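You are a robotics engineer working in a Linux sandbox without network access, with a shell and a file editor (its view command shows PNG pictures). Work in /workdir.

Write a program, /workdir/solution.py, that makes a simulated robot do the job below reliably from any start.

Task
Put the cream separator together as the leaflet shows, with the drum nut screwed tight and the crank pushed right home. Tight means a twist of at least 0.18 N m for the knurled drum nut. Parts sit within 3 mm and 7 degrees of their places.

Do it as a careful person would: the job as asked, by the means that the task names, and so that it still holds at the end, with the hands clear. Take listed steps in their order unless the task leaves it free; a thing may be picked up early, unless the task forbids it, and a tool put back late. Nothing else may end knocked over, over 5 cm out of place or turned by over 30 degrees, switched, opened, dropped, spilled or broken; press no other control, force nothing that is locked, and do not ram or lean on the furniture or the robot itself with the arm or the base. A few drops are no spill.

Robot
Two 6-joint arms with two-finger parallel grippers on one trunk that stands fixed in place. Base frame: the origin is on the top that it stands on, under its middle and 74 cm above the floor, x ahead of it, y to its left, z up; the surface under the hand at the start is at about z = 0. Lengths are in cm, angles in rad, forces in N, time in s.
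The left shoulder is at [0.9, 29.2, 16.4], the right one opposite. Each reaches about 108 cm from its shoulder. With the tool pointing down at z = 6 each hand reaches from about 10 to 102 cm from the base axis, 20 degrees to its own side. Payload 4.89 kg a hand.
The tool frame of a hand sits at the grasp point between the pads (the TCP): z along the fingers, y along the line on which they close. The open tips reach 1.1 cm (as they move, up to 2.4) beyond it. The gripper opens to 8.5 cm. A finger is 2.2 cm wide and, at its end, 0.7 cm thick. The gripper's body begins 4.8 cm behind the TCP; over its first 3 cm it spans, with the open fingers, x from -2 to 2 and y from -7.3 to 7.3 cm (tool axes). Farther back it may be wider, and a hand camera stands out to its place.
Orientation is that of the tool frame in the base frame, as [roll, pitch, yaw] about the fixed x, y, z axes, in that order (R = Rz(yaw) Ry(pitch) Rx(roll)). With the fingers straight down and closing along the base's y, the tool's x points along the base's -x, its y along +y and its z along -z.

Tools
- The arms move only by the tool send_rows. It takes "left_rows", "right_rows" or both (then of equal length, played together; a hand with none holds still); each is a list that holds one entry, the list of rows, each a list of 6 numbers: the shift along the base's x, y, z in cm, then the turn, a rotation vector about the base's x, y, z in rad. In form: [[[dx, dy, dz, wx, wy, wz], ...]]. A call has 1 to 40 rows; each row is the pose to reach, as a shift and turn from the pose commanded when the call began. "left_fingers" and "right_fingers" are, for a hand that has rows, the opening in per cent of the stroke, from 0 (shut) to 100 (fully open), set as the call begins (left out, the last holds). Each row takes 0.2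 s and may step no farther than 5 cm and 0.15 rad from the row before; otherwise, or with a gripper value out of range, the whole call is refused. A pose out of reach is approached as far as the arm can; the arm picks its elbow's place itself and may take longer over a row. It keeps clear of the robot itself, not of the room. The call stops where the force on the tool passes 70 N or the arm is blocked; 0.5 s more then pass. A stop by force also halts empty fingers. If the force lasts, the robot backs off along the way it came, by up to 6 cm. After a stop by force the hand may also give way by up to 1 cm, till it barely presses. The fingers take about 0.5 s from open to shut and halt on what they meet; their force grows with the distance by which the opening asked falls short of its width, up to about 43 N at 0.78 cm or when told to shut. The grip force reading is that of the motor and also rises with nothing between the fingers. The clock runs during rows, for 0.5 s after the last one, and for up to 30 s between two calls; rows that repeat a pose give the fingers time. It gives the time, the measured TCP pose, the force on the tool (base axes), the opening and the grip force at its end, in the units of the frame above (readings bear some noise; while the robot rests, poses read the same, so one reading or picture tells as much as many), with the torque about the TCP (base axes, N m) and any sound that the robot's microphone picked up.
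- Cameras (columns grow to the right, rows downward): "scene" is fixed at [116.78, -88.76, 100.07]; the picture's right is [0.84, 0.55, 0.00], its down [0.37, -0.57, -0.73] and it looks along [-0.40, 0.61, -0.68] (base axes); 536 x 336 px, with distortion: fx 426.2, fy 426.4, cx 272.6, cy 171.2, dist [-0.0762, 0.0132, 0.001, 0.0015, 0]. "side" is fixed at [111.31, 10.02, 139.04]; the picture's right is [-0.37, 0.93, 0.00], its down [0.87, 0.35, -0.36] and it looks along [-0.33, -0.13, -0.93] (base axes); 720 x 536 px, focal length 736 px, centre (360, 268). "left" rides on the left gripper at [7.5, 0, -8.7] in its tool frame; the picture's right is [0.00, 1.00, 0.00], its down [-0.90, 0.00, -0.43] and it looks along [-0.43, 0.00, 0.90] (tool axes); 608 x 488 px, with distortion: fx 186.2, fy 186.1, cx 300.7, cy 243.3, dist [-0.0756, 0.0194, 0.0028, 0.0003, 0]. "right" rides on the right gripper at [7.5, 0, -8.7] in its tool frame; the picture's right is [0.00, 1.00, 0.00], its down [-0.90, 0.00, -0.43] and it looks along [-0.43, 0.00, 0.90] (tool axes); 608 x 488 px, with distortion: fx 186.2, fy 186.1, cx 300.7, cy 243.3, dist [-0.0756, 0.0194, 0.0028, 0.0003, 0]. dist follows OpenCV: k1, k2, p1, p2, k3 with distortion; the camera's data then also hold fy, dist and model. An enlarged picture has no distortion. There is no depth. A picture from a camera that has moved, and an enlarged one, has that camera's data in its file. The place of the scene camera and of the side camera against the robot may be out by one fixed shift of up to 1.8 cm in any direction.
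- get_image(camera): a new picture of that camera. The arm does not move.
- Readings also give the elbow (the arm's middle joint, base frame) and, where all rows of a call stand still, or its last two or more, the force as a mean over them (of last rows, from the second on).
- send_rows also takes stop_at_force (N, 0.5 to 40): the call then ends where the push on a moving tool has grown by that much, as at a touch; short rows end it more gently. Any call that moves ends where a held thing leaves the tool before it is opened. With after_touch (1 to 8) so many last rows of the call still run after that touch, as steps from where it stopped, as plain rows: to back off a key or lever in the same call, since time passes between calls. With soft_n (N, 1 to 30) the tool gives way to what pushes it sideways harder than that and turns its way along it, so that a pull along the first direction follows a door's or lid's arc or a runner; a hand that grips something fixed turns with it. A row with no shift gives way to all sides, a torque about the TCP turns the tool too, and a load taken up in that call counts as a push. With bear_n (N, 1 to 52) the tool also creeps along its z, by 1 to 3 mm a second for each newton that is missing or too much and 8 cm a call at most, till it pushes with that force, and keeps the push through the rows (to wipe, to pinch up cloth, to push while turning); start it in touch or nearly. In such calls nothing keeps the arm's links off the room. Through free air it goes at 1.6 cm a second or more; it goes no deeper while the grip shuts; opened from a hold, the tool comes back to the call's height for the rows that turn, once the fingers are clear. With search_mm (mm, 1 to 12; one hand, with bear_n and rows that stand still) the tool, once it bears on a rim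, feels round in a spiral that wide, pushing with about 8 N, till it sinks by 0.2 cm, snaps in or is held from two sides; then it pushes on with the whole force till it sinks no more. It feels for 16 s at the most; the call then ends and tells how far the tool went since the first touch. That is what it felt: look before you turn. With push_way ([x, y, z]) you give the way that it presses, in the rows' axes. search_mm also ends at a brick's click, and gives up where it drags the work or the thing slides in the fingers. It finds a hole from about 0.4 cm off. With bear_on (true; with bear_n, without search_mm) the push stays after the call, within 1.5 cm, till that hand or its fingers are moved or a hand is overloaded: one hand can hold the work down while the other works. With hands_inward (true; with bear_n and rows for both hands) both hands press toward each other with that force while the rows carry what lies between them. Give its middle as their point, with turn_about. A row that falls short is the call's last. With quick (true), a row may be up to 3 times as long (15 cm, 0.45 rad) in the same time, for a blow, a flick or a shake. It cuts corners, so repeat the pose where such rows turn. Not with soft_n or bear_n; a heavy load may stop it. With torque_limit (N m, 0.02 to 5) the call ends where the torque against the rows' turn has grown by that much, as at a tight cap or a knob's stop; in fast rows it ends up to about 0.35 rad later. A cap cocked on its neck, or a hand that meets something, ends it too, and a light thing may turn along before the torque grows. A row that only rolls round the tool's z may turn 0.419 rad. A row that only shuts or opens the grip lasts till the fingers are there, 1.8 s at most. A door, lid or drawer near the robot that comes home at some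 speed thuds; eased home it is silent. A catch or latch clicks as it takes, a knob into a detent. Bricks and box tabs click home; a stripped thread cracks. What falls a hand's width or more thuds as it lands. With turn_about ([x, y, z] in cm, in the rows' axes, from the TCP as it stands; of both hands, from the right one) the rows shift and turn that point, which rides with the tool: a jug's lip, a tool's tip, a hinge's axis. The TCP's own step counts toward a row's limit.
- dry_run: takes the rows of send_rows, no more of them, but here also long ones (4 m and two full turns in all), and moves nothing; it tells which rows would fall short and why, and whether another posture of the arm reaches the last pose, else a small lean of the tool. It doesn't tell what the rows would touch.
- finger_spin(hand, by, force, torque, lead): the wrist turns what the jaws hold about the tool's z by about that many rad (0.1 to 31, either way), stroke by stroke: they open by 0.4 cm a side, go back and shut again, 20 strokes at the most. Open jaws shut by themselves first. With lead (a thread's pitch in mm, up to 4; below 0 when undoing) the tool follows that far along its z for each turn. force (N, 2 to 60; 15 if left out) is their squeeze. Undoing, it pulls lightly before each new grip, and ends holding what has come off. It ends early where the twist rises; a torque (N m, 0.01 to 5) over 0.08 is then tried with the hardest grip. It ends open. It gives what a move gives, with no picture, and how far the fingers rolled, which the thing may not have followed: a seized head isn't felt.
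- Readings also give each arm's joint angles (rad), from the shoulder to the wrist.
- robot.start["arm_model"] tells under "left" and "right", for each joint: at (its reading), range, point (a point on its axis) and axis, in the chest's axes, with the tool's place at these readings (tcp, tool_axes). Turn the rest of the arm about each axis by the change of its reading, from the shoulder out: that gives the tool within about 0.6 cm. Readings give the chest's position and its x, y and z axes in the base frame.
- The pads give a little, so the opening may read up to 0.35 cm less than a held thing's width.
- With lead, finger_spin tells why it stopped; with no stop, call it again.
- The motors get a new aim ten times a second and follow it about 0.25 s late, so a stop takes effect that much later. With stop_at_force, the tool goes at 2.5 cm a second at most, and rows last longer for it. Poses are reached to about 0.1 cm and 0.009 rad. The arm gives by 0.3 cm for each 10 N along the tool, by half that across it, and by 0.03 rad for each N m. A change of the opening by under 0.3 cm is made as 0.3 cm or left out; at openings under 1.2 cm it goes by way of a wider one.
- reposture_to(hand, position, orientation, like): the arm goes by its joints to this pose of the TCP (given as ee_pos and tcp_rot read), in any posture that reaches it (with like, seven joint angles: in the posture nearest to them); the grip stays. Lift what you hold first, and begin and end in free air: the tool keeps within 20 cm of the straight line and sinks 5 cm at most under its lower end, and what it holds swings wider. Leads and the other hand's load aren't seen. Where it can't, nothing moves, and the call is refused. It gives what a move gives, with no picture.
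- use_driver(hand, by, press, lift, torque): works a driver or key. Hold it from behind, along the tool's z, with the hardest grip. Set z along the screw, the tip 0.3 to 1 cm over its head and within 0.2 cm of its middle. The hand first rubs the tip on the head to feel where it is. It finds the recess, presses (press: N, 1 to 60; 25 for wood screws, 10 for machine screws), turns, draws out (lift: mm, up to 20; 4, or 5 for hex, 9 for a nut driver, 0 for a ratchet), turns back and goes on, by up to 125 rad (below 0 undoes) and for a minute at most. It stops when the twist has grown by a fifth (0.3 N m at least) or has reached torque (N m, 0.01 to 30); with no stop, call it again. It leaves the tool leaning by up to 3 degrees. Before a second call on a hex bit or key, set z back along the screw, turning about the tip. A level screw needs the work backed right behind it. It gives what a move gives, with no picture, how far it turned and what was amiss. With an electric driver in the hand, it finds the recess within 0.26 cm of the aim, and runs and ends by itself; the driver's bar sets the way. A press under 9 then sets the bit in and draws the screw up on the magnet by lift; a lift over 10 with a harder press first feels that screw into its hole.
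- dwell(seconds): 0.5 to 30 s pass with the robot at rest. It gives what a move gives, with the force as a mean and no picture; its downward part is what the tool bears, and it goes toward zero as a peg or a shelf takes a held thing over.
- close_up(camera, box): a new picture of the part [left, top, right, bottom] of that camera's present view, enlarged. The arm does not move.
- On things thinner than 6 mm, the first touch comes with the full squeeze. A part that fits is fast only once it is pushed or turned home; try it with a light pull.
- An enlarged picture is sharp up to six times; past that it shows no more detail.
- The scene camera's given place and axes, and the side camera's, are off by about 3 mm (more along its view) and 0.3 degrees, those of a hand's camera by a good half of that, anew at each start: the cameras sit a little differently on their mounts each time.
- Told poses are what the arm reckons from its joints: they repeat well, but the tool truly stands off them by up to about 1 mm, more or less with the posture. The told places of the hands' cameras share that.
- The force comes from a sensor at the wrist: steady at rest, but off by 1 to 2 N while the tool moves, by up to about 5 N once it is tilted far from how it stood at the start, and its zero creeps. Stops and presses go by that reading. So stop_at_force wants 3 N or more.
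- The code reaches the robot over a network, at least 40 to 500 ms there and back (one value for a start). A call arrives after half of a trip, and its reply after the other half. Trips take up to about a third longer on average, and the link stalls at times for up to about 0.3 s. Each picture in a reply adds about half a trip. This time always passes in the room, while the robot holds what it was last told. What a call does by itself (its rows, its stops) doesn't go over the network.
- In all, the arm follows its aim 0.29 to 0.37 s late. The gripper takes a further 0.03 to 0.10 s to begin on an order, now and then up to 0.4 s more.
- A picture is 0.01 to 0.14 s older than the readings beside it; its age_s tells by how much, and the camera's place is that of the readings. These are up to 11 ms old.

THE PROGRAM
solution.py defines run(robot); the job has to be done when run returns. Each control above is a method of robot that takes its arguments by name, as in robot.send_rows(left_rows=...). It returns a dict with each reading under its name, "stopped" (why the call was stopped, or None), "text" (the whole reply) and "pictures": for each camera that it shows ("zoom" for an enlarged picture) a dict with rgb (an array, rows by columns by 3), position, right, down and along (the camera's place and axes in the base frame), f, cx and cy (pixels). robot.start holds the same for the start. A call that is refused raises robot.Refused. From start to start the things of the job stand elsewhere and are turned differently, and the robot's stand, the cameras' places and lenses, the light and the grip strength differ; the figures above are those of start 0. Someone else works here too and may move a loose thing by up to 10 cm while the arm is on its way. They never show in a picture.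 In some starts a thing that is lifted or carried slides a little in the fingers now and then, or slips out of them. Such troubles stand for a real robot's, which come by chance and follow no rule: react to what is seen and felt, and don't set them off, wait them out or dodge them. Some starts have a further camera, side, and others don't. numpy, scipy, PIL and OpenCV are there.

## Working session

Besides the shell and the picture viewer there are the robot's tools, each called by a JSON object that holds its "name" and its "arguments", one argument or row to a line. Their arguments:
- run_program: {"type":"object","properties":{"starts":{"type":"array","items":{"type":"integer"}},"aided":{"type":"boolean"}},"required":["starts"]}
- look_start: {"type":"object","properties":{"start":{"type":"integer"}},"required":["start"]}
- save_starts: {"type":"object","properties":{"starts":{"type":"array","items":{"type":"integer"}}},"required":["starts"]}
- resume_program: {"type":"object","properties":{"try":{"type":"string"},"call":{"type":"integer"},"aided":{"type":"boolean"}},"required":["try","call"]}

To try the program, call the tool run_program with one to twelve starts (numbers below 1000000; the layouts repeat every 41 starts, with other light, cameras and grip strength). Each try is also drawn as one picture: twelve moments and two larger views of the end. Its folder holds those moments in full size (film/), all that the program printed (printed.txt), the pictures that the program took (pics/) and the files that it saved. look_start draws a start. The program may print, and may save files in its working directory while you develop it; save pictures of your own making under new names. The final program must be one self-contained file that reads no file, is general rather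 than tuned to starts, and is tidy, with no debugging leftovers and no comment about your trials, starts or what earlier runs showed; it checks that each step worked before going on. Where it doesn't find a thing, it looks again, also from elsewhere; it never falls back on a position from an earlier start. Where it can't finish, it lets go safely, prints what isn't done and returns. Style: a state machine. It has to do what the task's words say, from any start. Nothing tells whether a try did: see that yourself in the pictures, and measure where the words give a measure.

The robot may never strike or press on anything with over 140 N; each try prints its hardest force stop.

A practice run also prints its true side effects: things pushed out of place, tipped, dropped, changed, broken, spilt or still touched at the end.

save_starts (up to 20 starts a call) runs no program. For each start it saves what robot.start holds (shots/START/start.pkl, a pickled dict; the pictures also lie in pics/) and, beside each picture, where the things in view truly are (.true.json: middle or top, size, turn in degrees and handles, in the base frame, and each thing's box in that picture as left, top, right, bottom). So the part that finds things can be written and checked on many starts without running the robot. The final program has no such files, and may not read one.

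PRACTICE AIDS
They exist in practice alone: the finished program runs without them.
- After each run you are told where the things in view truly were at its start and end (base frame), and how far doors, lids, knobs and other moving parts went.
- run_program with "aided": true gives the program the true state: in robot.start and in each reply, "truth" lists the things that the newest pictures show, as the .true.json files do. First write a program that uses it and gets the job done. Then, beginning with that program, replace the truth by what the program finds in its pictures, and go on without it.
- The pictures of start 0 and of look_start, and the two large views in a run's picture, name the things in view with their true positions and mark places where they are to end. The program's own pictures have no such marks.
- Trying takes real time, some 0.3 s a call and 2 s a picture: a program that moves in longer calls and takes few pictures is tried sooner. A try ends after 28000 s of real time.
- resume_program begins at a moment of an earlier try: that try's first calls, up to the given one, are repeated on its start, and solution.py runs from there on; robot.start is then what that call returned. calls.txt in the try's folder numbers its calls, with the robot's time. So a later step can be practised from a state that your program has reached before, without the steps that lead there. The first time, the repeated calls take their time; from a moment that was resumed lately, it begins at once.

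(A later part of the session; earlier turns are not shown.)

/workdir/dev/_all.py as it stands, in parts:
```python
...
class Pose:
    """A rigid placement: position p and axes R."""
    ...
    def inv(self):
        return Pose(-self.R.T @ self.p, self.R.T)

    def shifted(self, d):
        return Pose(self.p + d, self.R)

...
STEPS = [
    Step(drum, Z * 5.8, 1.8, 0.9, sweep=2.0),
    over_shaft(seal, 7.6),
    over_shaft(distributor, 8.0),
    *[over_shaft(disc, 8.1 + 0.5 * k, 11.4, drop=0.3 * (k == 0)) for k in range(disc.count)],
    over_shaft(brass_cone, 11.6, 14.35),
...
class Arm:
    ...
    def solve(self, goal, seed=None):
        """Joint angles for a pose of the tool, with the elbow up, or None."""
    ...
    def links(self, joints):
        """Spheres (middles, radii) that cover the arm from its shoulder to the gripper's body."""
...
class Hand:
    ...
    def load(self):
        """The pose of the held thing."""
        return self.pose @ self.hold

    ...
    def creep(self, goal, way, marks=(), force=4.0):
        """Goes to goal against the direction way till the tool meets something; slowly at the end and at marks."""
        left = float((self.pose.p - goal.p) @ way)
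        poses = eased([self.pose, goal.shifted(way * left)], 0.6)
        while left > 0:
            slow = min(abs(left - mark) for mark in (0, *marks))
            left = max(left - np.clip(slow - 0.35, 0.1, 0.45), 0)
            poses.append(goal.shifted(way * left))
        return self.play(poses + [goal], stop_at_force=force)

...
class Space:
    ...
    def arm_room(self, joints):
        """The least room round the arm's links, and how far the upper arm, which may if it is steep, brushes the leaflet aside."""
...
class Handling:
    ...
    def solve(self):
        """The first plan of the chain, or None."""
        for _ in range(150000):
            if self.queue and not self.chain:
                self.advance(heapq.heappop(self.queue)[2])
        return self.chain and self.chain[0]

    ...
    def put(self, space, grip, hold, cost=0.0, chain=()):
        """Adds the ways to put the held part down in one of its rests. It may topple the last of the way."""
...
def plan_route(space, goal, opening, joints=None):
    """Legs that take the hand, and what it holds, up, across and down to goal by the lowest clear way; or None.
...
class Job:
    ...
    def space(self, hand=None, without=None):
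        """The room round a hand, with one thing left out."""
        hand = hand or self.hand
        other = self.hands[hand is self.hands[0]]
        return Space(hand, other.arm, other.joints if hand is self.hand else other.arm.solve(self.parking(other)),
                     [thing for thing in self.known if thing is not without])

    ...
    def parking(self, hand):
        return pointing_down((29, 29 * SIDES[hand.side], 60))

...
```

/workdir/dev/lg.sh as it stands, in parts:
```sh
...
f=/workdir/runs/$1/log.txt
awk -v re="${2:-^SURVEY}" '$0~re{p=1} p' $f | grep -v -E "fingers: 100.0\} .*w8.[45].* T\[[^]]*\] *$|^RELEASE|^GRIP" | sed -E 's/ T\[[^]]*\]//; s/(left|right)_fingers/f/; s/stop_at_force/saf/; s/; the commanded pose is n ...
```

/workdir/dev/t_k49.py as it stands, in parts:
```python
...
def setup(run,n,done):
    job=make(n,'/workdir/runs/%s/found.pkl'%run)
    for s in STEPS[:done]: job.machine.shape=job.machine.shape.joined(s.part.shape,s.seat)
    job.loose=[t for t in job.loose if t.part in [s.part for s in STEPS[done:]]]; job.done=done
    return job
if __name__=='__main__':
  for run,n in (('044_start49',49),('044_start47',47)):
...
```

View /workdir/tmp_a.png

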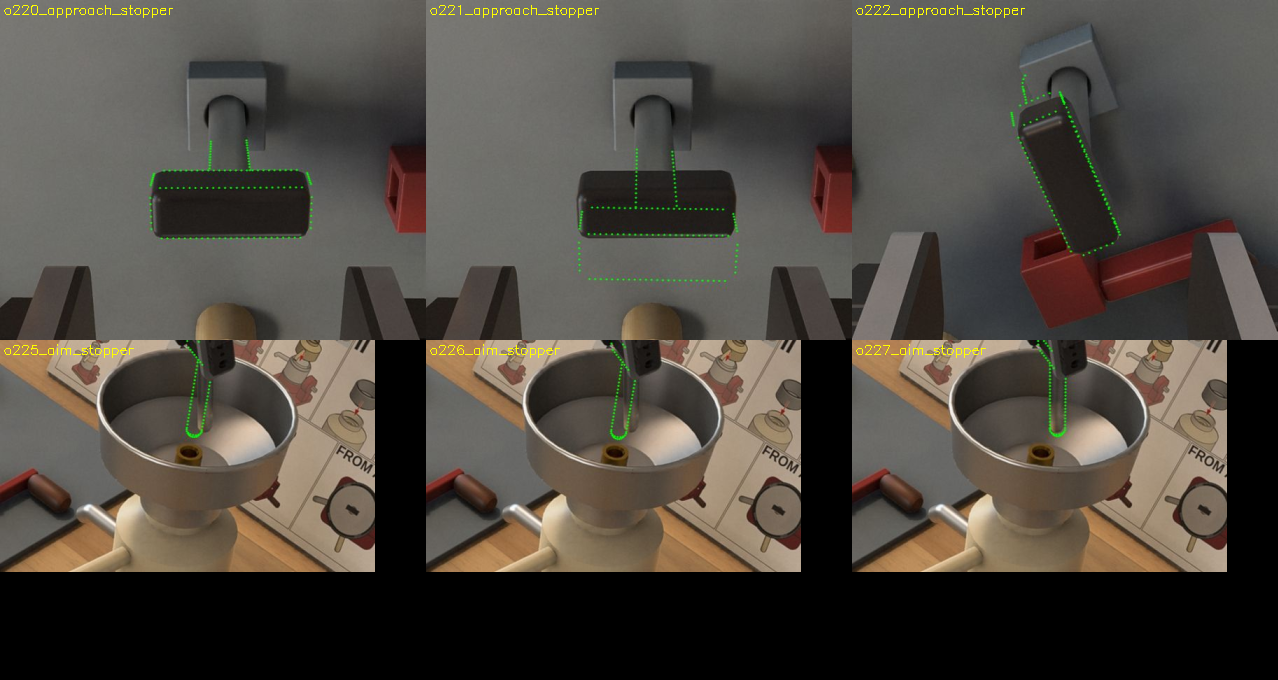

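```bash
cd /workdir/dev; cat f_find.py
```

```text
# ----------------------------------------------------------------- finding

CELL = 0.28  # the step of the search over the bench
BINS = 12  # edge directions told apart
LEVELS = (0.0, 0.8, 1.7)  # of the bench, the tray and the pegs' shoulders
FLAT = (tray, mat, pedestal)  # what parts lie on at the start
AROUND = np.array([[-1, -1], [1, 1]])  # the corners of a square
ANY_WAY = (0.4, 0.4, 0.4, 0.15, 0.15, 0.15)  # how far the pose of a loose thing is in doubt


class TopView(View):
    """Pictures taken from one place, joined into one that looks straight down. scale holds at this height."""

    def __init__(self, views, height=0.0, area=None, scale=14.0):
        eye = views[0].eye
        if area is None:
            area = np.vstack([view.on_plane(view.size * [[0, 0], [0, 1], [1, 0], [1, 1]], height)[:, :2] for view in views])
        low, high = np.maximum(area.min(axis=0), eye[:2] - 42), np.minimum(area.max(axis=0), eye[:2] + 42)
        size = tuple((np.maximum(high - low, 2)[::-1] * scale).astype(int).tolist())
        total, weights = np.zeros(size[::-1] + (3,), np.float32), np.zeros(size[::-1], np.float32)
        for view in views:
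            lens = np.array([[view.f, 0, view.centre[0]], [0, view.f, view.centre[1]], [0, 0, 1]])
            warp = lens @ view.camera.R.T @ np.c_[Y / scale, X / scale, np.r_[low, height] - view.eye]
            inner = cv2.distanceTransform(np.pad(view.known[1:-1, 1:-1], 1).astype(np.uint8), cv2.DIST_C, 3)
            weight = cv2.warpPerspective(np.minimum(inner, 30) ** 2, warp, size, flags=cv2.WARP_INVERSE_MAP | cv2.INTER_LINEAR)
            blur = 0.35 * view.scale(np.r_[(low + high) / 2, height]) / scale - 0.5
            total += weight[..., None] * cv2.warpPerspective(
                cv2.GaussianBlur(view.rgb, (0, 0), max(blur, 0.01)), warp, size,
                flags=cv2.WARP_INVERSE_MAP | cv2.INTER_CUBIC, borderMode=cv2.BORDER_REPLICATE)
            weights += weight
        rgb = (total / np.maximum(weights, 1e-6)[..., None]).astype(np.uint8)
        cx, cy = (eye[:2] - low)[::-1] * scale + PIXEL_MIDDLE
        super().__init__(dict(rgb=rgb, position=eye, right=Y, along=-Z, f=scale * (eye[2] - height), cx=cx, cy=cy),
                         known=weights > 9)
        self.blinds = views[0].blinds

    def evidence(self):
        """For each direction, how clear the nearest edge is (0 to 254); 255 where the picture shows nothing."""
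        gx, gy = (cv2.Sobel(self.tone, cv2.CV_32F, *order, scale=1 / 8) for order in ((1, 0), (0, 1)))
        stretch, shear = (gx * gx - gy * gy).sum(2), 2 * (gx * gy).sum(2)
        del gx, gy
        angle, size = 0.5 * np.arctan2(shear, stretch), np.sqrt(np.hypot(stretch, shear))
        rows, columns = np.indices(size.shape, np.float32)
        strength = np.maximum(size - 1.5 * self.grain, 0)
        for side in (-1, 1):
            strength *= size >= cv2.remap(size, columns + side * np.cos(angle), rows + side * np.sin(angle), cv2.INTER_LINEAR)
        clear = strength / (strength + 3 * self.grain)
        maps = np.empty((BINS, *size.shape), np.uint8)
        for k in range(BINS):
            aligned = clear * np.exp(-0.5 * (wrap(angle - k * np.pi / BINS, np.pi) / 0.22) ** 2)
            maps[k] = 254 * cv2.blur(cv2.dilate(aligned, np.ones((5, 5))), (3, 3))
        maps[:, cv2.erode(np.pad(self.known[1:-1, 1:-1], 1).astype(np.uint8), np.ones((9, 9))) == 0] = 255
        return maps

    def without(self, things):
        """This picture, less what these things cover; for the leaflet that takes in its easel."""
        rest, known = copy.copy(self), self.known.astype(np.uint8)
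        for thing in things:
            solids = [thing.pose(piece.place(piece.skin(1.0))) for piece in thing.shape.pieces]
            if thing.part is leaflet:
                solids = [np.vstack([solids[0] * [1, 1, top] + 1.5 * side * Y for top in (0, 1) for side in (-1, 1)])]
            for solid in solids:
                cv2.fillConvexPoly(known, cv2.convexHull(self.project(solid).astype(np.int32)), 0)
        rest.known = known > 0
        rest.__dict__.pop("evidence", None)
        return rest

    def unexplained(self, things):
        """This picture, less the edges of these things; what lies on them still shows."""
        rest = self.without([thing for thing in things if thing.part in (leaflet, tub)])
        marks = np.zeros(rest.evidence.shape, np.uint8)
        for thing in things:
            points, ways = thing.shape.edges(thing.pose, self.eye, 0.25)
            world, ways = thing.pose(points), ways @ thing.pose.R.T
            bins = self.bins(world, ways)
            for along in (-0.3, 0, 0.3):
                pixels = self.project(world + along * ways)
                inside = self.shows(pixels, 0)
                for other in (-1, 0, 1):
                    marks[((bins[inside] + other) % BINS, *pixels[inside].astype(int).T[::-1])] = 255
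        for evidence, mark in zip(rest.evidence, marks):
            evidence |= cv2.dilate(mark, np.ones((9, 9)))
        return rest

    def bins(self, points, ways):
        """The number of each edge's direction in the picture."""
        along = self.project(points + 0.01 * ways) - self.project(points)
        return np.round(np.arctan2(-along[:, 0], along[:, 1]) * BINS / np.pi).astype(int) % BINS

    def scores(self, shape, pose, xs, ys):
        """How well the shape's edges show with it shifted to each x and y; NaN where too much of it is out of view."""
        pose = Pose([xs.mean(), ys.mean(), pose.p[2]], pose.R)
        points, ways = shape.edges(pose, self.eye, max(shape.radius / 14, 0.3))
        keep = np.linspace(0, len(points) - 1, min(len(points), 160 if shape.radius > 15 else 90)).astype(int)
        world = pose(points[keep])
        bins = self.bins(world, ways[keep] @ pose.R.T)
        gain = self.f / (self.eye[2] - world[:, 2:])
        rows = self.centre[1] + gain * (world[:, :1] + xs - pose.p[0] - self.eye[0])
        columns = self.centre[0] + gain * (world[:, 1:2] + ys - pose.p[1] - self.eye[1])
        rows = np.clip(rows + 0.5, 0, self.size[1] - 1).astype(np.int32) + (bins[:, None] * self.size[1]).astype(np.int32)
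        columns = np.clip(columns + 0.5, 0, self.size[0] - 1).astype(np.int32)
        values = self.evidence.take((rows * np.int32(self.size[0]))[:, :, None] + columns[:, None, :])
        blind = (values == 255).sum(axis=0, dtype=np.int32)
        total, count = values.sum(axis=0, dtype=np.int32) - 255 * blind, len(keep) - blind
        return np.where(count > (0.3 if shape.radius > 15 else 0.55) * len(keep), total / 254 / (count + 0.1 * blind + 1e-9), np.nan)


def resting(shape, R, level=0.0):
    """The pose with these axes whose lowest point is at this level."""
    return Pose(Z * (level - (shape.hull @ R[2]).min()), R)


def turns(part, tilts, rolls=(0.0,)):
    """The turns in which to look for a part that is rolled about its axis and tilted by these angles."""
    found = []
    for tilt in tilts:
        lying = abs(np.sin(tilt)) > 0.1
        period = FULL if lying else 0 if part.core else part.period
        for R in [turn(X * tilt) @ turn(Z * roll) for roll in rolls[:None if lying else 1]]:
            reach = np.linalg.norm(((part.shape.hull - part.shape.middle) @ R.T)[:, :2], axis=1).max()
            count = int(np.clip(period * reach / 0.6, 1, 36))
            found += [turn(Z * period * k / count) @ R for k in range(count)]
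    return found


def any_turn(part):
    """Turns that take in every way in which a part may lie."""
    tilts = np.linspace(0, np.pi, 9)[:5 if part in REVERSIBLE else 9]
    return turns(part, tilts, np.arange(0, part.period - 0.01, np.pi / 4) if part.period and not part.core else (0.0,))


def scan(part, views, area, axes, levels):
    """The likeliest poses of a part in an area (two corners), with one of these axes and levels, best first."""
    shape, peaks = part.core or part.shape, []
    xs, ys = (np.arange(low, high, CELL) for low, high in zip(*area))
    tiles = [(i, j) for i in np.array_split(np.arange(len(xs)), len(xs) // 90 + 1)
             for j in np.array_split(np.arange(len(ys)), len(ys) // 90 + 1)]
    for R in axes:
        pose, maps = resting(shape, R, np.mean(levels)), []
        for view in views:
            maps.append(np.full((len(xs), len(ys)), np.nan, np.float32))
            for i, j in tiles:
                maps[-1][np.ix_(i, j)] = view.scores(shape, pose, xs[i], ys[j])
        middle = pose(shape.middle)
        for level in levels:
            shifted, rise = [], level - np.mean(levels)
            for view, scores in zip(views, maps):
                gain = rise / (view.eye[2] - middle[2] - rise)
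                shift = gain * (np.array([xs[0], ys[0]]) + middle[:2] - view.eye[:2]) / CELL
                warp = np.array([[1 + gain, 0, shift[1]], [0, 1 + gain, shift[0]]])
                shifted.append(cv2.warpAffine(scores, warp, scores.shape[::-1], borderValue=np.nan,
                                              flags=cv2.INTER_NEAREST | cv2.WARP_INVERSE_MAP))
            joint = np.nansum(shifted, axis=0) / (np.isfinite(shifted).sum(axis=0) + 0.15).astype(np.float32)
            i, j = np.nonzero((joint >= cv2.dilate(joint, np.ones((7, 7)))) & (joint > 0.15))
            for k in np.argsort(-joint[i, j])[:3 * part.count + 4]:
                peaks.append((joint[i[k], j[k]], pose.shifted([xs[i[k]], ys[j[k]], rise])))
    found = []
    for score, pose in sorted(peaks, key=lambda peak: -peak[0]):
        if all(np.linalg.norm((pose(shape.middle) - other(shape.middle))[:2]) > 1.2 or (pose.axis @ other.axis) < 0.8
               or (part.period and not part.core and abs(pose.R[:, 0] @ other.R[:, 0]) < 0.8) for other in found):
            found.append(pose)
            if len(found) >= 2 * part.count + 8:
                break
    return found


def colour_fits(part, pose, views):
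    """Whether the pictures show the part's colour where it would stand."""
    samples, usual = [], [view.rgb[::8, ::8].max(axis=2)[view.known[::8, ::8]] for view in views]
    for view in views:
        points = pose(part.shape.points[::max(len(part.shape.points) // 250, 1)])
        seen = ~part.shape.hides(pose, points + 0.05 * unit(view.eye - points), view.eye)
        pixels = view.project(points[seen] * 0.9 + 0.1 * pose(part.shape.middle))
        pixels = pixels[view.shows(pixels)]
        if len(pixels):
            samples.append(view.sample(view.rgb, pixels).reshape(-1, 3))
    if not samples:
        return False
    r, g, b = np.vstack(samples).T + 6.0
    red, yellow = np.median((r - g) / r), np.median((g - b) / g)
    brassy = max(yellow, np.median(((g - b) / g)[g <= max(g.min(), 245)]))  # less the glare
    plain, shade = red < 0.3 and yellow < 0.36, np.quantile(r, 0.3) / np.median(np.concatenate(usual))
    return {"plain": plain, "dark": plain and shade < 0.8, "brass": brassy > 0.4, "red": red > 0.3 and red > yellow,
            "any": True}[part.colour]


def stands_out(shape, pose, views):
    """How much less warm in colour (0 to 1) a fixture's outline is than the wooden bench beside it."""
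    inner, outer, reach = [], [], np.ones((21, 21))
    for view in views:
        mask = cv2.fillConvexPoly(np.zeros(view.known.shape, np.uint8), cv2.convexHull(view.project(pose(shape.hull)).astype(np.int32)), 1)
        for found, ring in ((inner, mask > cv2.erode(mask, reach)), (outer, mask < cv2.dilate(mask, reach))):
            r, _, b = view.rgb[ring & view.known].T + 6.0
            found += list((r - b) / (r + b))
    return float(np.clip((np.mean(outer) - np.mean(inner)) / 0.25, 0, 1)) if inner and outer else 0.0


def floor_under(points, things, margin):
    """The height of the bench, or of a tray or mat among things, under each point."""
    height = np.zeros(len(points))
    for thing in things:
        if thing.part in (tray, mat):
            slab, local = thing.shape.pieces[0], thing.pose.inv()(points)[:, :2]
            height[((local > slab.low[:2] - margin) & (local < slab.high[:2] + margin)).all(axis=1)] = slab.high[2]
    return height


class Thing:
    """One thing on the bench."""

    def __init__(self, part, pose, support=1.0):
        self.part, self.shape, self.pose, self.support = part, part.shape, pose, support

    @property
    def middle(self):
        return self.pose(self.shape.middle)

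    @property
    def points(self):
        return self.pose(self.shape.points)

    @property
    def bottom(self):
        return float(self.pose(self.shape.hull)[:, 2].min())

    @property
    def top(self):
        return float(self.pose(self.shape.hull)[:, 2].max())

    def sunk(self, known, margin):
        """How deep it would reach into what lies under it."""
        outline = self.pose(self.shape.hull)
        return float((floor_under(outline, known, -margin) - outline[:, 2]).max())

    def footprint(self):
        return set(map(tuple, np.floor(self.points[:, :2] / 0.7).astype(int).tolist()))


def best_turn(part, pose, views):
    """The pose turned about its axis to where the part's edges show best."""
    turned = [pose @ Pose(R=turn(Z * yaw)) for yaw in np.arange(0, part.period, 0.1)]
    return max(turned, key=lambda p: np.nansum([view.scores(part.shape, p, p.p[:1], p.p[1:2]) for view in views]))


def refine(part, pose, views, free=ANY_WAY):
    """Fits a pose that the scan has found."""
    if part.core:
        pose = best_turn(part, fit_shape(part.core, pose, views, (0.4, 0.4, 0.1, 0, 0, 0), blurs=(0.25, 0.12)).pose, views)
    if part in FIXTURES or part is stand:
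        pose, free = Pose(pose.p * [1, 1, 0], pose.R), (0.4, 0.4, 0.03, 0, 0, 0.03)
    fit = fit_shape(part.shape, pose, views, free, blurs=(0.3, 0.15, 0.07))
    return Thing(part, fit.pose, fit.support * (stands_out(part.shape, fit.pose, views) if part in FIXTURES else 1))


def candidates(wanted, views, area, taken, yaws):
    """What in an area may be one of the wanted things (one entry for each), as they are wont to lie."""
    found = []
    for part in dict.fromkeys(wanted):
        axes = [turn(Z * yaw) for yaw in np.radians(yaws)] if part in FIXTURES else turns(part, part.tilts)
        levels = LEVELS[:1 if part in FIXTURES or part is stand else 3 if part in (seal, disc, brass_cone) else 2]
        poses = [pose for pose in scan(part, views, area, axes, levels) if colour_fits(part, pose, views)]
        found += [refine(part, pose, views) for pose in poses[:2 * wanted.count(part) + 3 + len(yaws) // 8]]
    for holder in [thing.pose(HOLDER) for thing in taken if thing.part is tray and stopper in wanted]:
        if (area[0] < holder[:2]).all() and (holder[:2] < area[1]).all():
            pose = best_turn(stopper, Pose(holder), views)
            found.append(refine(stopper, pose, views, (0.2, 0.2, 0.02, 0.02, 0.02, 0.15)))
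    return found


def best_of(things, wanted, taken, support):
    """The best-supported of these things that are wanted and leave room for each other and for those taken."""
    wanted, chosen = list(wanted), []
    covered = [thing.footprint() for thing in taken if thing.part not in FIXTURES]
    for thing in sorted(things, key=lambda thing: -thing.support):
        ground = thing.footprint()
        if (thing.part in wanted and thing.support > support and -0.8 < thing.bottom < 4
                and all(len(ground & other) < 0.45 * min(len(ground), len(other)) for other in covered)):
            wanted.remove(thing.part)
            chosen.append(thing)
            covered += [] if thing.part in FIXTURES else [ground]
    return chosen


def find(wanted, sights, taken=(), rounds=((0.5, ()), (0.33, ()))):
    """Looks for the wanted things in sights (pairs of views and an area), each round in what is still unexplained.

    A round gives the support that a thing needs and, for fixtures, their headings.
    """
    wanted, found = list(wanted), []
    for support, yaws in rounds:
        known = [thing for thing in [*taken, *found] if thing.part not in FLAT]
        seen = [thing for views, area in sights if wanted
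                for thing in candidates(wanted, [view.without(known) for view in views], area, taken, yaws)]
        for thing in best_of(seen, wanted, known, support):
            wanted.remove(thing.part)
            found.append(thing)
    return found


def beside(thing, known):
    """The shapes and poses of the known things that may hide this one."""
    return [(other.shape, other.pose) for other in known if other is not thing and other.part is not leaflet
            and np.linalg.norm(other.middle - thing.middle) < other.shape.radius + thing.shape.radius + 4]


def settle(thing, views, known, blurs=None):
    """Fits a thing that may lie any way. Its support counts for less where the known things hide much of it."""
    views = [view for view in views if view.shows(view.project([thing.middle]), 0)[0]]
    task = thing.shape, thing.pose, views, ANY_WAY, beside(thing, known)
    fit = fit_shape(*task, blurs) if blurs else fit_anew(*task)
    whole = fit_shape(thing.shape, fit.pose, views, np.zeros(6), (), WIDE[-1:])
    thing.pose, thing.support = fit.pose, fit.support * min(1.3 * fit.count / max(whole.count, 1), 1)
    if thing.part in REVERSIBLE and thing.pose.tilt > np.pi / 2:
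        thing.pose = thing.pose.turned(turn(thing.pose.R[:, 0] * np.pi), thing.middle)
    twin = any(other is not thing and np.linalg.norm(other.middle - thing.middle) < 0.4 for other in known if other.part not in FLAT)
    if twin or thing.sunk(known, 1.0) > 0.6 or not colour_fits(thing.part, thing.pose, views):
        thing.support = 0.0
    return thing


def locate(part, sights, area, known):
    """Where in an area a part may be, lying any way up and perhaps on the known things; best first.

    Each of sights is a list of pictures taken from one place.
    """
    reach, frame = part.shape.radius, (2 * part.shape.radius + 3) * AROUND
    tops = [TopView(sight, 0.0, area + frame) for sight in sights]
    found = candidates([part], [top.without([thing for thing in known if thing.part not in FLAT]) for top in tops], area, known, ())
    under = np.vstack([np.c_[area, (0, 0)], *[thing.points for thing in known if thing.part not in (leaflet, tub)]])
    under = under[((under[:, :2] >= area[0]) & (under[:, :2] <= area[1])).all(axis=1)]
    for levels in np.arange(32).reshape(-1, 4) * 0.85:
        high = under[under[:, 2] >= levels[0], :2]
        if len(high):
            region = np.array([np.maximum(high.min(axis=0) - reach, area[0]), np.minimum(high.max(axis=0) + reach, area[1])])
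            tops = [TopView(sight, levels.mean(), region + frame).unexplained(known) for sight in sights]
            for pose in [pose for pose in scan(part, tops, region, any_turn(part), levels) if colour_fits(part, pose, tops)][:8]:
                if part.core:
                    pose = best_turn(part, fit_shape(part.core, pose, tops, ANY_WAY, blurs=(0.3, 0.15)).pose, tops)
                found.append(Thing(part, pose))
    found = [settle(thing, list(itertools.chain(*sights)), known, (0.3, 0.15, 0.07)) for thing in found]
    found.sort(key=lambda thing: -thing.support)
    return [thing for i, thing in enumerate(found) if not any(
        np.linalg.norm(thing.middle - other.middle) < 0.7 and thing.pose.axis @ other.pose.axis > 0.9 for other in found[:i])]
```

```bash
cd /workdir/dev; grep -n -E "^[a-z]|LOST|locate|recheck|^(SEARCH|HUNT|INSPECT|DRAG)" ../runs/045_start70/log.txt | sed -E 's/, /,/g; s/ +/ /g' | cut -c1-200 | head -90
```

```text
45:drum bottom: it doesn't go on
54:drum bottom: it doesn't go on
157:cone disc: the fingers missed it
161:cone disc: no way to it
166:cone disc: no way to it
168:DRAG cone disc left t=335 c135
169:cone disc: there is no room to take it
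170:HUNT cone disc left t=335 c135
174:cone disc: no way to it
179:cone disc: no way to it
184:cone disc: no way to it
186:DRAG cone disc left t=335 c135
187:cone disc: there is no room to take it
188:HUNT cone disc left t=335 c135
206:cone disc: put down to be taken anew
222: LOST at [50.6,11.8,23.6] stand [50.5,13.0]
223:cone disc: it has left the fingers
225:INSPECT cone disc left t=463 c159
264:cone disc: it isn't in its place
265:HUNT cone disc left t=475 c166
269: locate L1 cone disc cpu15: [50.65,-1.29,1.72] y-64 t177.8 0.75 err [0.0,-0.0,0.1] t180; [50.66,-0.22,1.69] y-0 t134.7 0.36 err [0.1,0.5,0.3] t180; [43.15,13.1,6.27] y90 t89.9 0.32 err [-6.6,14.4,
321: LOST at [51.9,3.4,7.1] stand [50.5,12.8]
322:cone disc: it has left the fingers
324:HUNT cone disc right t=602 c205
328: locate L2 cone disc cpu18: [52.46,3.59,-0.23] y0 t0.5 0.61 err [-0.0,-0.2,-0.2] t0; [61.02,-2.33,0.31] y-0 t9.7 0.52 err [0.0,-0.2,-0.2] t10; [52.35,3.72,2.25] y0 t173.1 0.32 err [-0.1,-0.2,0.7] 
351: LOST at [52.4,4.6,7.7] stand [50.5,12.8]
352:cone disc: it has left the fingers
354:HUNT cone disc right t=672 c227
358: locate L3 cone disc cpu18: [52.2,2.97,-0.21] y0 t0.4 0.62 err [0.0,-0.1,-0.2] t0; [61.03,-2.32,0.3] y-0 t9.9 0.52 err [0.0,-0.2,-0.2] t10; [52.55,3.59,1.85] y-26 t138.3 0.34 err [0.1,0.0,0.4] t0
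473:cone disc: put down to be taken anew
474:HUNT cone disc right t=878 c304
478: locate L4 cone disc cpu14: [55.23,-1.18,-0.2] y0 t0.5 0.63 err [0.0,-0.2,-0.2] t0; [61.04,-2.27,0.28] y-0 t9.8 0.52 err [0.0,-0.1,-0.2] t10; [54.48,-1.09,2.02] y80 t137.8 0.33 err [-0.2,-0.1,0.6]
517:SEARCH cone disc right t=956 c332
520: locate L5 cone disc cpu17: [56.16,-16.9,1.7] y-0 t0.1 0.71 err [-0.0,-0.2,0.0] t0; [60.9,-2.31,0.51] y-0 t10.6 0.62 err [-0.1,-0.2,-0.0] t10; [27.95,-15.79,4.99] y90 t111.1 0.33 err [-27.5,0.9,2.
559:SEARCH cone disc right t=1032 c365
562: locate L6 cone disc cpu18: [60.9,-2.3,0.5] y-0 t10.1 0.63 err [-0.1,-0.2,-0.0] t10; [46.44,-5.86,10.48] y-90 t95.8 0.39 err [-15.4,-3.9,9.1] t10; [35.4,-6.2,6.21] y-91 t85.9 0.31 err [-15.9,-19.1
845:tank: the fingers missed it
851:tank: it isn't where it was
853:HUNT tank left t=1604 c545
857: locate L7 tank cpu14: [47.16,36.2,0.52] y-0 t2.0 0.57 ; [48.6,34.82,10.48] y-138 t159.7 0.26 ; [48.66,37.65,10.58] y-33 t157.3 0.22 
958:crank: put down to be taken anew
977:crank: put down to be taken anew
994: LOST at [42.0,-8.6,29.2] stand [50.6,12.9]
995:crank: it has left the fingers
997:HUNT crank left t=1891 c636
1000:SEARCH crank left t=1891 c636
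1002: locate L8 crank cpu67: [22.7,-36.37,0.66] y124 t96.7 0.65 err [-0.1,-0.1,-0.1] t90; [23.16,-36.3,1.43] y124 t98.7 0.62 err [0.4,-0.1,0.8] t90; [23.28,-36.34,3.01] y123 t67.0 0.54 err [0.3,-0.1,1
1003:crank: not found
1005:INSPECT crank right t=1925 c641
1022:crank: it isn't in its place
1023:HUNT crank left t=1958 c643
1026:SEARCH crank left t=1958 c643
1027:crank: not found
1029:INSPECT crank right t=1958 c643
1046:crank: it isn't in its place
1047:HUNT crank left t=2020 c645
1050:SEARCH crank left t=2020 c645
1052: locate L9 crank cpu79: [22.67,-36.4,0.8] y126 t90.2 0.64 err [-0.2,-0.2,-0.2] t90; [53.27,-0.6,10.14] y-135 t62.8 0.48 err [26.3,30.5,10.0] t90; [23.79,-36.54,3.22] y130 t79.4 0.45 err [0.6,-0.4
1053:crank: not found
1055:INSPECT crank right t=2084 c650
1072:crank: it isn't in its place
1073:HUNT crank left t=2118 c652
1076:SEARCH crank left t=2118 c652
1078: locate L10 crank cpu73: [22.7,-36.35,0.75] y124 t96.4 0.63 err [-0.1,-0.1,0.0] t90; [23.45,-36.26,2.03] y123 t99.0 0.52 err [0.7,-0.1,1.5] t90; [53.59,-0.87,11.66] y134 t111.8 0.46 err [26.8,32.
1079:crank: not found
```

```bash
cd /workdir/dev; f=../runs/045_start70/log.txt; (sed -n '146,208p' $f; echo ...; sed -n '978,1006p' $f) | grep -v -E "onlook" | sed -E 's/ T\[[^]]*\]//; s/(left|right)_fingers/f/; s/stop_at_force/saf/; s/; the commanded pose is now.*//; s/, /,/g; s/^ +/ /; s/ #[0-9]+$//' | cut -c1-200
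```

```text
 fit machine s0.62 n1556 d[0.0,0.0,0.0] -> [50.54,12.96,0.03] y94 t0.0 
CHOOSE cone disc left t=313 c130
 plan left cost 1.98 lean 11 [61.04,-1.58,3.78] j [0.4,0.6,1.6,2.3,1.4,2.0] cpu 5.7
APPROACH cone disc left t=313 c130
 c131  {f: 42.35} -> [61.09,-0.84,7.74] w3.60 F[-0.2,-0.1,-0.3]  
 fit cone disc s0.74 n306 d[0.02,0.06,0.03] -> [61.07,-2.13,0.53] y-0 t10.4 err [0.07,0.02,0.03] t10
 fit cone disc s0.29 n296 d[-0.0,0.1,-0.01] -> [61.07,-2.09,0.79] y-0 t0.0 err [0.07,-0.09,0.3] t10
 fit cone disc s0.71 n614 d[-0.0,0.01,-0.01] -> [61.07,-2.12,0.52] y-0 t10.4 err [0.07,0.03,0.01] t10
 fit cone disc s0.71 n614 d[-0.0,0.01,-0.01] -> [61.07,-2.12,0.52] y-0 t10.4 err [0.07,0.03,0.01] t10
 plan left cost 2.26 lean 10 [61.07,-1.52,3.79] j [0.4,0.6,1.6,2.3,1.4,2.0] cpu 1.7
GRIP cone disc left t=335 c135
cone disc: the fingers missed it
CHOOSE cone disc left t=335 c135
 plan left cost 2.10 lean 10 [61.07,-1.52,3.79] j [0.4,0.6,1.6,2.3,1.4,-1.1] cpu 21.6
APPROACH cone disc left t=335 c135
cone disc: no way to it
 plan left cost 2.10 lean 10 [61.07,-1.52,3.79] j [0.4,0.6,1.6,2.3,1.4,-1.1] cpu 0.1
CHOOSE cone disc left t=335 c135
 plan left cost 2.19 lean 0 [56.13,-16.96,4.98] j [0.7,0.8,1.2,2.0,1.6,-1.4] cpu 20.4
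APPROACH cone disc left t=335 c135
cone disc: no way to it
 plan left cost 2.19 lean 0 [56.13,-16.96,4.98] j [0.7,0.8,1.2,2.0,1.6,-1.4] cpu 0.0
DRAG cone disc left t=335 c135
cone disc: there is no room to take it
HUNT cone disc left t=335 c135
CHOOSE cone disc left t=335 c135
 plan left cost 2.31 lean 10 [61.07,-1.52,3.79] j [0.4,0.6,1.6,2.3,1.4,-0.6] cpu 19.7
APPROACH cone disc left t=335 c135
cone disc: no way to it
 plan left cost 2.31 lean 10 [61.07,-1.52,3.79] j [0.4,0.6,1.6,2.3,1.4,-0.6] cpu 0.1
CHOOSE cone disc left t=335 c135
 plan left cost 2.41 lean 10 [61.07,-1.52,3.79] j [0.4,0.6,1.6,2.3,1.4,1.5] cpu 19.8
APPROACH cone disc left t=335 c135
cone disc: no way to it
 plan left cost 2.41 lean 10 [61.07,-1.52,3.79] j [0.4,0.6,1.6,2.3,1.4,1.5] cpu 0.0
CHOOSE cone disc left t=335 c135
 plan left cost 2.47 lean 10 [61.07,-1.52,3.79] j [0.4,0.6,1.6,2.3,1.4,2.5] cpu 19.9
APPROACH cone disc left t=335 c135
cone disc: no way to it
 plan left cost 2.47 lean 10 [61.07,-1.52,3.79] j [0.4,0.6,1.6,2.3,1.4,2.5] cpu 0.0
DRAG cone disc left t=335 c135
cone disc: there is no room to take it
HUNT cone disc left t=335 c135
CHOOSE cone disc left t=335 c135
 plan right cost 2.64 lean 0 [64.52,-16.93,4.95] j [0.2,0.5,1.7,2.2,1.6,-0.1] cpu 18.4
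APPROACH cone disc right t=335 c135
 c136  {f: 42.35} -> [64.48,-16.91,9.01] w3.60 F[0.0,-0.9,0.5]  
 fit cone disc s0.69 n301 d[0.09,0.06,0.1] -> [64.63,-16.86,1.73] y-0 t0.1 err [-0.07,-0.07,0.03] t0
 fit cone disc s0.69 n301 d[-0.01,-0.0,0.01] -> [64.63,-16.86,1.71] y-0 t0.0 err [-0.07,-0.06,0.01] t0
 plan right cost 10.66 lean 0 [64.63,-16.86,5.04] j [0.2,0.5,1.7,2.2,1.6,0.5] cpu 7.2
GRIP cone disc right t=369 c137
 c138  {f: 42.35} -> [64.64,-16.91,6.61] w3.60 F[-0.4,-0.7,0.5]  
 c139  {saf: 4.0} -> [64.6,-16.87,5.05] w3.60 F[0.1,-0.5,0.4]  
 c140  {f: 25.88} -> [64.61,-16.85,5.23] w2.56 F[-1.1,-0.6,4.0]  
CARRY cone disc right t=385 c141
 plan right cost 10.66 lean 0 [64.63,-16.86,5.04] j [0.2,0.5,1.7,2.2,1.6,0.5] cpu 0.1
SET_DOWN cone disc right t=385 c141
 fit cone disc s0.62 n272 d[0.02,-0.13,0.01] -> [40.5,-17.65,2.96] y173 t0.1 err [0.0,-0.15,0.07] t0
 c145  {saf: 3.0} -> [40.49,-17.55,4.33] w2.56 F[-0.2,-0.2,1.2] load [40.5,-17.66,0.82] y173 t0.1 
 c146  {f: 42.35} -> [40.49,-17.55,4.33] w3.60 F[-0.3,-0.0,0.8] load [40.5,-17.66,0.82] y173 t0.1 
cone disc: put down to be taken anew
CHOOSE cone disc right t=403 c147
 plan left cost 2.51 lean 0 [40.51,-17.66,4.15] j [0.9,0.6,1.5,2.2,1.6,-2.4] cpu 67.5
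...
CHOOSE crank right t=1859 c623
 plan left cost 2.27 lean 43 [39.69,-12.46,3.73] j [1.0,0.8,1.4,1.7,2.2,2.2] cpu 1.3
APPROACH crank left t=1864 c624
 c625  {f: 35.29} -> [37.79,-15.73,7.76] w3.00 F[-0.4,0.7,1.3]  
 fit crank s0.65 n268 d[0.04,0.19,-0.02] -> [40.11,-11.64,1.11] y60 t72.2 err [0.0,0.1,-0.01] t72
 fit crank s0.65 n575 d[-0.01,-0.0,0.01] -> [40.09,-11.64,1.12] y60 t72.2 err [-0.01,0.09,0.0] t72
 fit crank s0.65 n575 d[-0.01,-0.0,0.01] -> [40.09,-11.64,1.13] y60 t72.2 err [-0.01,0.09,0.0] t72
 plan left cost 1.82 lean 42 [39.72,-12.26,3.76] j [1.0,0.8,1.4,1.7,2.2,2.2] cpu 2.0
GRIP crank left t=1872 c628
 c629  {f: 35.29} -> [38.72,-13.98,5.98] w3.00 F[-0.3,0.1,1.4]  
 c630  {saf: 4.0} -> [39.68,-12.23,3.79] w3.00 F[-0.9,0.0,1.4]  
 c631  {f: 0.0} -> [39.68,-12.23,3.79] w2.00 F[-1.0,0.1,1.6]  
CARRY crank left t=1883 c632
 c633  {} -> [39.88,-12.12,29.5] w0.00 F[-1.0,0.3,1.3] load [40.29,-11.56,26.86] y62 t71.5 heard: thud | stopped in row 11 (left hand): the held thing left the tool
 c634  {f: 0.0} -> [39.88,-12.12,29.5] w0.00 F[-0.9,0.4,1.1] load [40.28,-11.56,26.86] y62 t71.5 
 c635  {f: 35.29} -> [39.88,-12.12,29.49] w3.00 F[-0.9,0.4,1.1] load [40.28,-11.56,26.85] y62 t71.5 
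 LOST at [42.0,-8.6,29.2] stand [50.6,12.9]
crank: it has left the fingers
 plan left cost 0.59 lean 30 [49.48,25.16,8.94] j [-0.2,0.1,2.3,2.3,1.1,1.4] cpu 0.7
HUNT crank left t=1891 c636
CHOOSE crank left t=1891 c636
 plan left cost 0.59 lean 30 [49.48,25.16,8.94] j [-0.2,0.1,2.3,2.3,1.1,1.4] cpu 0.0
SEARCH crank left t=1891 c636
 c637  {f: 100.0} -> [57.02,-31.02,42.01] w8.52 F[0.1,0.3,0.7]  
 locate L8 crank cpu67: [22.7,-36.37,0.66] y124 t96.7 0.65 err [-0.1,-0.1,-0.1] t90; [23.16,-36.3,1.43] y124 t98.7 0.62 err [0.4,-0.1,0.8] t90; [23.28,-36.34,3.01] y123 t67.0 0.54 err [0.3,-0.1,1.4] t
crank: not found
 missing ['crank']
INSPECT crank right t=1925 c641
```

View /workdir/runs/045_start70/film.png

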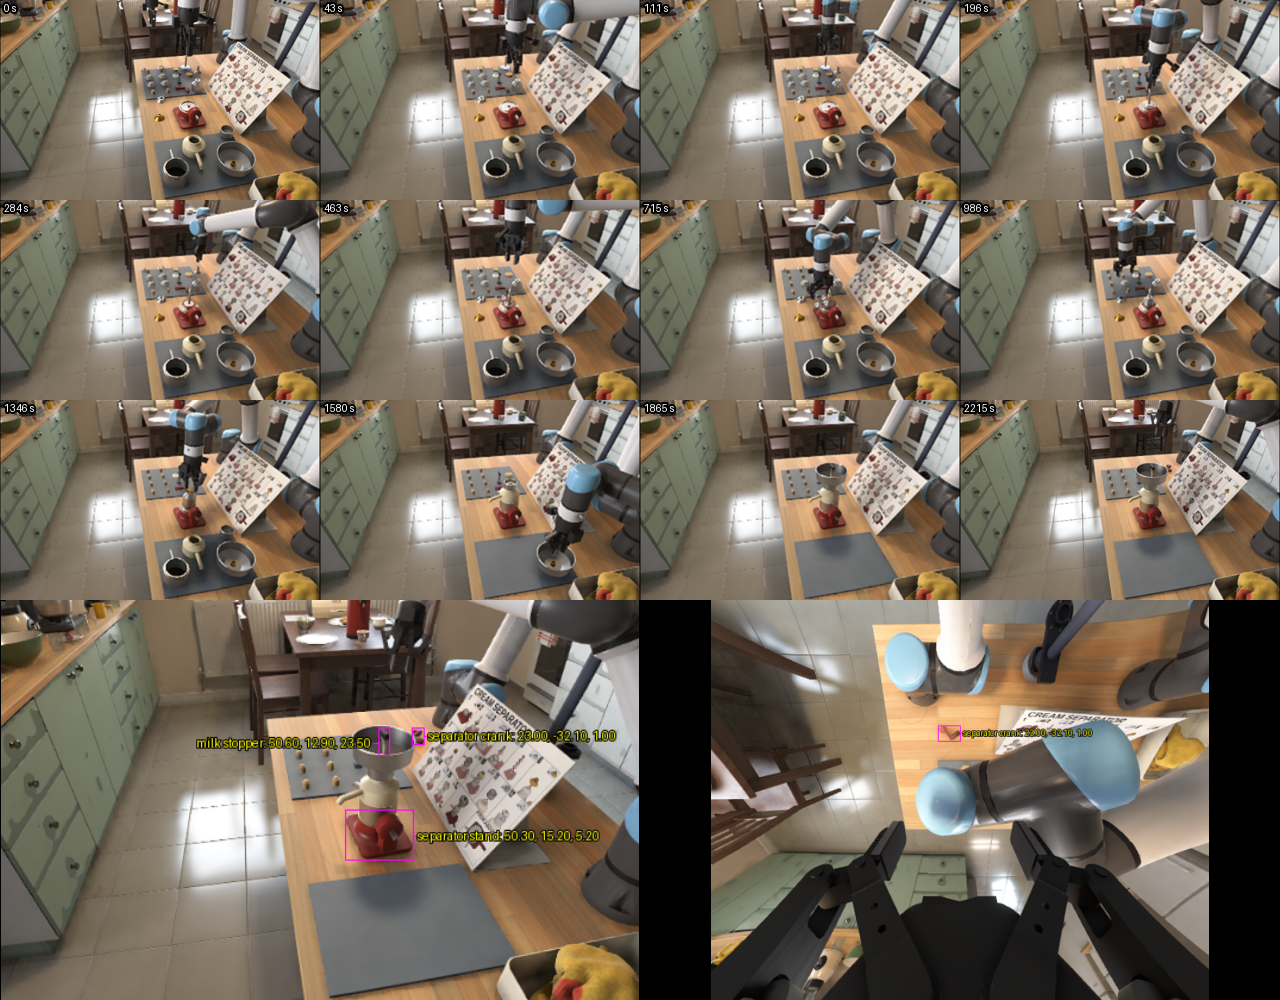

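```bash
cd /workdir/dev; cat > t_c70.py <<'E'
from t_k49 import *
import json,glob
def rep(J,sp,j):
    h=J.hand; m,r=h.arm.links(j); e=sp.solid.query(m)[0]-r; k=e.argmin(); d=sp.paper.query(m)[0]-r; i=d.argmin()
    return 'room %s solid %.1f sph %d | paper %.1f sph %d r%.0f j %s'%(np.round(sp.arm_room(j),2),e[k],k,d[i],i,r[i],j.round(2))
def tools(run,h,lo,hi):
    for f in sorted(glob.glob('/workdir/runs/%s/pics/*.json'%run)):
        n=int(f.split('/')[-1].split('_')[0])
        if lo<=n<=hi:
            d=json.load(open(f)); yield n,Pose(d['position'],np.c_[d['right'],d['down'],d['along']])@h.mount.inv()
if __name__=='__main__':
    J=setup('045_start70',70,3); h=J.hand=J.hands[1]
    c=[(n,t) for n,t in tools('045_start70',h,130,200) if np.linalg.norm(t.p-[61,-1,7.7])<3]
    print([(n,t.p.round(1)) for n,t in c])
    for n,t in c[:2]:
        put(h,t); sp=J.space(); print(rep(J,sp,h.joints))
        for rise in (2,4.5,8,12,20): print('  ',rise,rep(J,sp,h.arm.solve(t.shifted(Z*rise),h.joints)))
        print(plan_route(sp,J.parking(h),None) is not None)
    J=setup('045_start70',70,len(STEPS)-1); J.loose=[]; h=J.hand=J.hands[1]
    t=[t for n,t in tools('045_start70',h,600,800) if np.linalg.norm(t.p-[37.79,-15.73,7.76])<.5][0]
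    for z in (3.8,10,15,20,25,29.5,33,38):
        put(h,Pose([39.88,-12.12,z],t.R)); sp=J.space(); print(z,rep(J,sp,h.joints),plan_route(sp,J.parking(h),None) is not None)
E
python3 t_c70.py
```

```text
[(158, array([61.2, -0.7,  7.8])), (161, array([59.9, -1.4,  7.8]))]
room [8.51 0.  ] solid 11.0 sph 54 | paper 3.7 sph 15 r5 j [0.41 0.57 1.58 2.22 1.41 2.01]
   2 room [9.03 0.  ] solid 11.0 sph 0 | paper 4.1 sph 15 r5 j [0.41 0.54 1.56 2.18 1.41 2.01]
   4.5 room [9.03 0.  ] solid 11.0 sph 0 | paper 4.6 sph 14 r5 j [0.41 0.52 1.53 2.13 1.41 2.01]
   8 room [9.03 0.  ] solid 11.0 sph 0 | paper 5.1 sph 14 r5 j [0.41 0.48 1.49 2.05 1.41 2.01]
   12 room [9.03 0.  ] solid 11.0 sph 0 | paper 5.5 sph 14 r5 j [0.41 0.45 1.43 1.96 1.41 2.01]
   20 room [9.03 0.  ] solid 11.0 sph 0 | paper 6.1 sph 14 r5 j [0.41 0.41 1.28 1.76 1.41 2.01]
TrueTraceback (most recent call last):
  File "/workdir/dev/t_c70.py", line 16, in <module>
    put(h,t); sp=J.space(); print(rep(J,sp,h.joints))
    ~~~^^^^^
  File "/workdir/dev/t_plan.py", line 14, in put
    L[h.side+'_ee_pos']=P.p; L[h.side+'_tcp_rot']=Rotation.from_matrix(P.R).as_euler('xyz'); L[h.side+'_joint angles']=np.insert(j,2,0)
                                                                                                                       ~~~~~~~~~^^^^^^^
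    raise IndexError(f"index {obj} is out of bounds for axis {axis} "
                     f"with size {N}")
IndexError: index 2 is out of bounds for axis 0 with size 1
```

```bash
cd /workdir/dev; sed -i 's/for n,t in c\[:2\]:/print(h.arm.low,h.arm.high)\n    for n,t in c[:0]:/' t_c70.py; python3 t_c70.py
```

```text
[(158, array([61.2, -0.7,  7.8])), (161, array([59.9, -1.4,  7.8]))]
[-2.96706 -1.65806  0.03491 -1.15192 -2.96706 -3.05433] [2.96706 1.95477 2.86234 4.76475 2.96706 3.05433]
3.8 room [4.04 0.  ] solid 8.6 sph 68 | paper 4.5 sph 57 r4 j [1.03 0.77 1.38 1.73 2.21 2.2 ] True
10 room [6.84 0.  ] solid 11.0 sph 0 | paper 7.3 sph 57 r4 j [1.03 0.69 1.33 1.61 2.21 2.2 ] True
15 room [9.03 0.  ] solid 11.0 sph 0 | paper 10.7 sph 57 r4 j [1.03 0.65 1.27 1.51 2.21 2.2 ] True
20 room [9.03 0.  ] solid 11.0 sph 0 | paper 12.3 sph 0 r6 j [1.03 0.61 1.2  1.4  2.21 2.2 ] True
25 room [6.18 0.  ] solid 11.0 sph 0 | paper 12.3 sph 0 r6 j [1.03 0.59 1.11 1.29 2.21 2.2 ] True
29.5 room [2.15 0.  ] solid 11.0 sph 0 | paper 12.3 sph 0 r6 j [1.03 0.58 1.01 1.18 2.21 2.2 ] True
33 room [-1.06  0.  ] solid 11.0 sph 0 | paper 12.3 sph 0 r6 j [1.03 0.58 0.91 1.08 2.21 2.2 ] True
38 room [-5.34  0.  ] solid 11.0 sph 0 | paper 12.3 sph 0 r6 j [1.03 0.6  0.75 0.94 2.21 2.2 ] False
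```

```bash
cd /workdir/dev; for r in 045_start64 045_start67 044_start63; do f=../runs/$r/log.txt; n=$(grep -n "passed its limit" $f | head -1 | cut -d: -f1); sed -n "$((n-6)),$((n+9))p" $f | grep -v -E "onlook|^CHOOSE|^APPROACH" | sed -E 's/ T\[[^]]*\]//; s/(left|right)_fingers/f/; s/stop_at_force/saf/; s/; the commanded pose is now.*//; s/, /,/g; s/^ +/ /; s/ #[0-9]+$//' | cut -c1-150; echo; done
```

```text
 fit cone disc s0.67 n599 d[0.0,0.0,-0.01] -> [69.85,-1.76,0.43] y0 t9.7 err [0.05,0.07,0.03] t10
 fit cone disc s0.67 n599 d[0.0,0.0,-0.01] -> [69.85,-1.76,0.43] y0 t9.7 err [0.05,0.07,0.03] t10
 plan right cost 1.15 lean 10 [69.85,-1.2,3.72] j [0.4,0.8,1.2,1.9,1.7,-1.1] cpu 1.2
GRIP cone disc right t=375 c167
 c168  {f: 42.35} -> [69.81,-0.97,5.22] w3.59 F[1.2,-0.7,0.6]  
 c169  {saf: 4.0} -> [69.81,-1.21,3.72] w3.59 F[1.2,-0.9,0.1]  
 c170  {f: 25.88} -> [69.78,-1.18,3.86] w2.60 F[0.1,-1.1,4.3]  stopped in row 1 (right hand): the force on the tool passed its limit at 70 N (the read
CARRY cone disc right t=384 c171
 plan right cost 0.09 lean 0 [51.59,8.85,12.96] j [0.6,0.5,1.5,2.0,1.6,-1.1] cpu 0.6
AIM cone disc right t=391 c173
 fit machine s0.36 n955 d[-0.08,0.02,-0.04] -> [51.58,8.89,-0.15] y32 t0.0 
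 fit cone disc s0.07 n346 d[0.03,-0.37,0.2] -> [51.74,8.53,16.86] y9 t5.0 err [0.05,-0.44,7.76] t0
 fit cone disc s0.05 n358 d[-0.05,-0.32,0.25] -> [51.66,8.57,16.31] y9 t0.1 err [-0.03,-0.33,7.22] t0
 fit cone disc s0.09 n339 d[0.06,-0.47,0.19] -> [51.82,8.11,16.88] y10 t5.4 err [0.09,-0.72,7.78] t0
 fit cone disc s0.09 n332 d[0.09,-0.09,0.01] -> [51.75,9.12,16.7] y12 t21.3 err [0.14,-0.06,7.55] t0

 fit cone disc s0.66 n597 d[0.0,0.02,-0.05] -> [66.87,-1.78,0.37] y0 t9.6 err [-0.03,0.06,-0.03] t10
 fit cone disc s0.66 n597 d[0.0,0.02,-0.05] -> [66.87,-1.78,0.37] y0 t9.6 err [-0.03,0.06,-0.03] t10
 plan right cost 1.27 lean 10 [66.86,-1.22,3.71] j [0.5,0.8,1.3,2.0,1.7,-1.1] cpu 1.3
GRIP cone disc right t=373 c153
 c154  {f: 42.35} -> [66.84,-0.9,5.3] w3.61 F[-1.0,-0.1,0.0]  
 c155  {saf: 4.0} -> [66.86,-1.24,3.69] w3.61 F[-0.6,-0.6,-0.1]  
 c156  {f: 25.88} -> [66.89,-1.19,3.99] w2.55 F[-1.8,0.1,4.4]  stopped in row 1 (right hand): the force on the tool passed its limit at 70 N (the read
CARRY cone disc right t=383 c157
 plan right cost 0.06 lean 0 [54.31,13.26,12.73] j [0.7,0.6,1.3,1.9,1.6,-0.9] cpu 0.6
AIM cone disc right t=390 c159
 fit machine s0.42 n779 d[0.04,0.02,-0.05] -> [54.32,13.29,-0.03] y137 t0.0 
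 fit cone disc s0.65 n351 d[-0.05,0.03,-0.0] -> [54.3,13.27,16.79] y1 t0.1 err [0.0,0.07,-0.01] t0
INSERT cone disc right t=390 c162
 c163  {saf: 4.0} -> [54.34,13.27,12.72] w2.55 F[-0.5,-0.2,1.1] load [54.27,13.3,9.11] y1 t0.1 
RELEASE cone disc right t=398 c163

 fit cone disc s0.67 n609 d[0.01,0.0,-0.03] -> [63.24,-7.7,0.54] y0 t11.8 err [0.04,-0.03,0.02] t12
 fit cone disc s0.67 n609 d[0.01,0.0,-0.03] -> [63.24,-7.7,0.54] y0 t11.8 err [0.04,-0.03,0.02] t12
 plan right cost 1.20 lean 12 [63.24,-7.02,3.79] j [0.4,0.7,1.5,2.1,1.8,-1.1] cpu 1.3
GRIP cone disc right t=444 c182
 c183  {f: 42.35} -> [63.23,-6.65,5.3] w3.60 F[0.8,-1.1,0.3]  
 c184  {saf: 4.0} -> [63.26,-7.0,3.88] w3.60 F[1.4,-0.9,-0.2]  
 c185  {f: 25.88} -> [63.33,-6.91,4.31] w2.73 F[-2.7,0.1,14.8]  stopped in row 1 (right hand): the force on the tool passed its limit at 70 N (the rea
CARRY cone disc right t=455 c186
 plan right cost 0.06 lean 0 [51.03,5.83,14.03] j [0.6,0.5,1.5,2.0,1.6,-1.3] cpu 0.6
AIM cone disc right t=462 c188
 fit machine s0.37 n960 d[0.03,-0.01,-0.04] -> [50.97,5.8,0.03] y174 t0.0 
 fit cone disc s0.09 n393 d[0.11,0.1,0.48] -> [51.08,5.92,17.4] y17 t1.5 err [0.07,0.1,7.8] t0
 fit cone disc s0.06 n410 d[-0.14,0.38,-0.02] -> [50.84,6.19,16.3] y17 t14.5 err [-0.11,0.2,6.68] t0
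 fit cone disc s0.05 n391 d[-0.03,-0.21,0.28] -> [51.06,5.23,17.24] y17 t3.2 err [0.05,-0.53,7.64] t0
 fit cone disc s0.08 n392 d[0.19,-0.23,0.4] -> [51.05,5.96,17.35] y17 t3.1 err [0.06,0.12,7.76] t0
```

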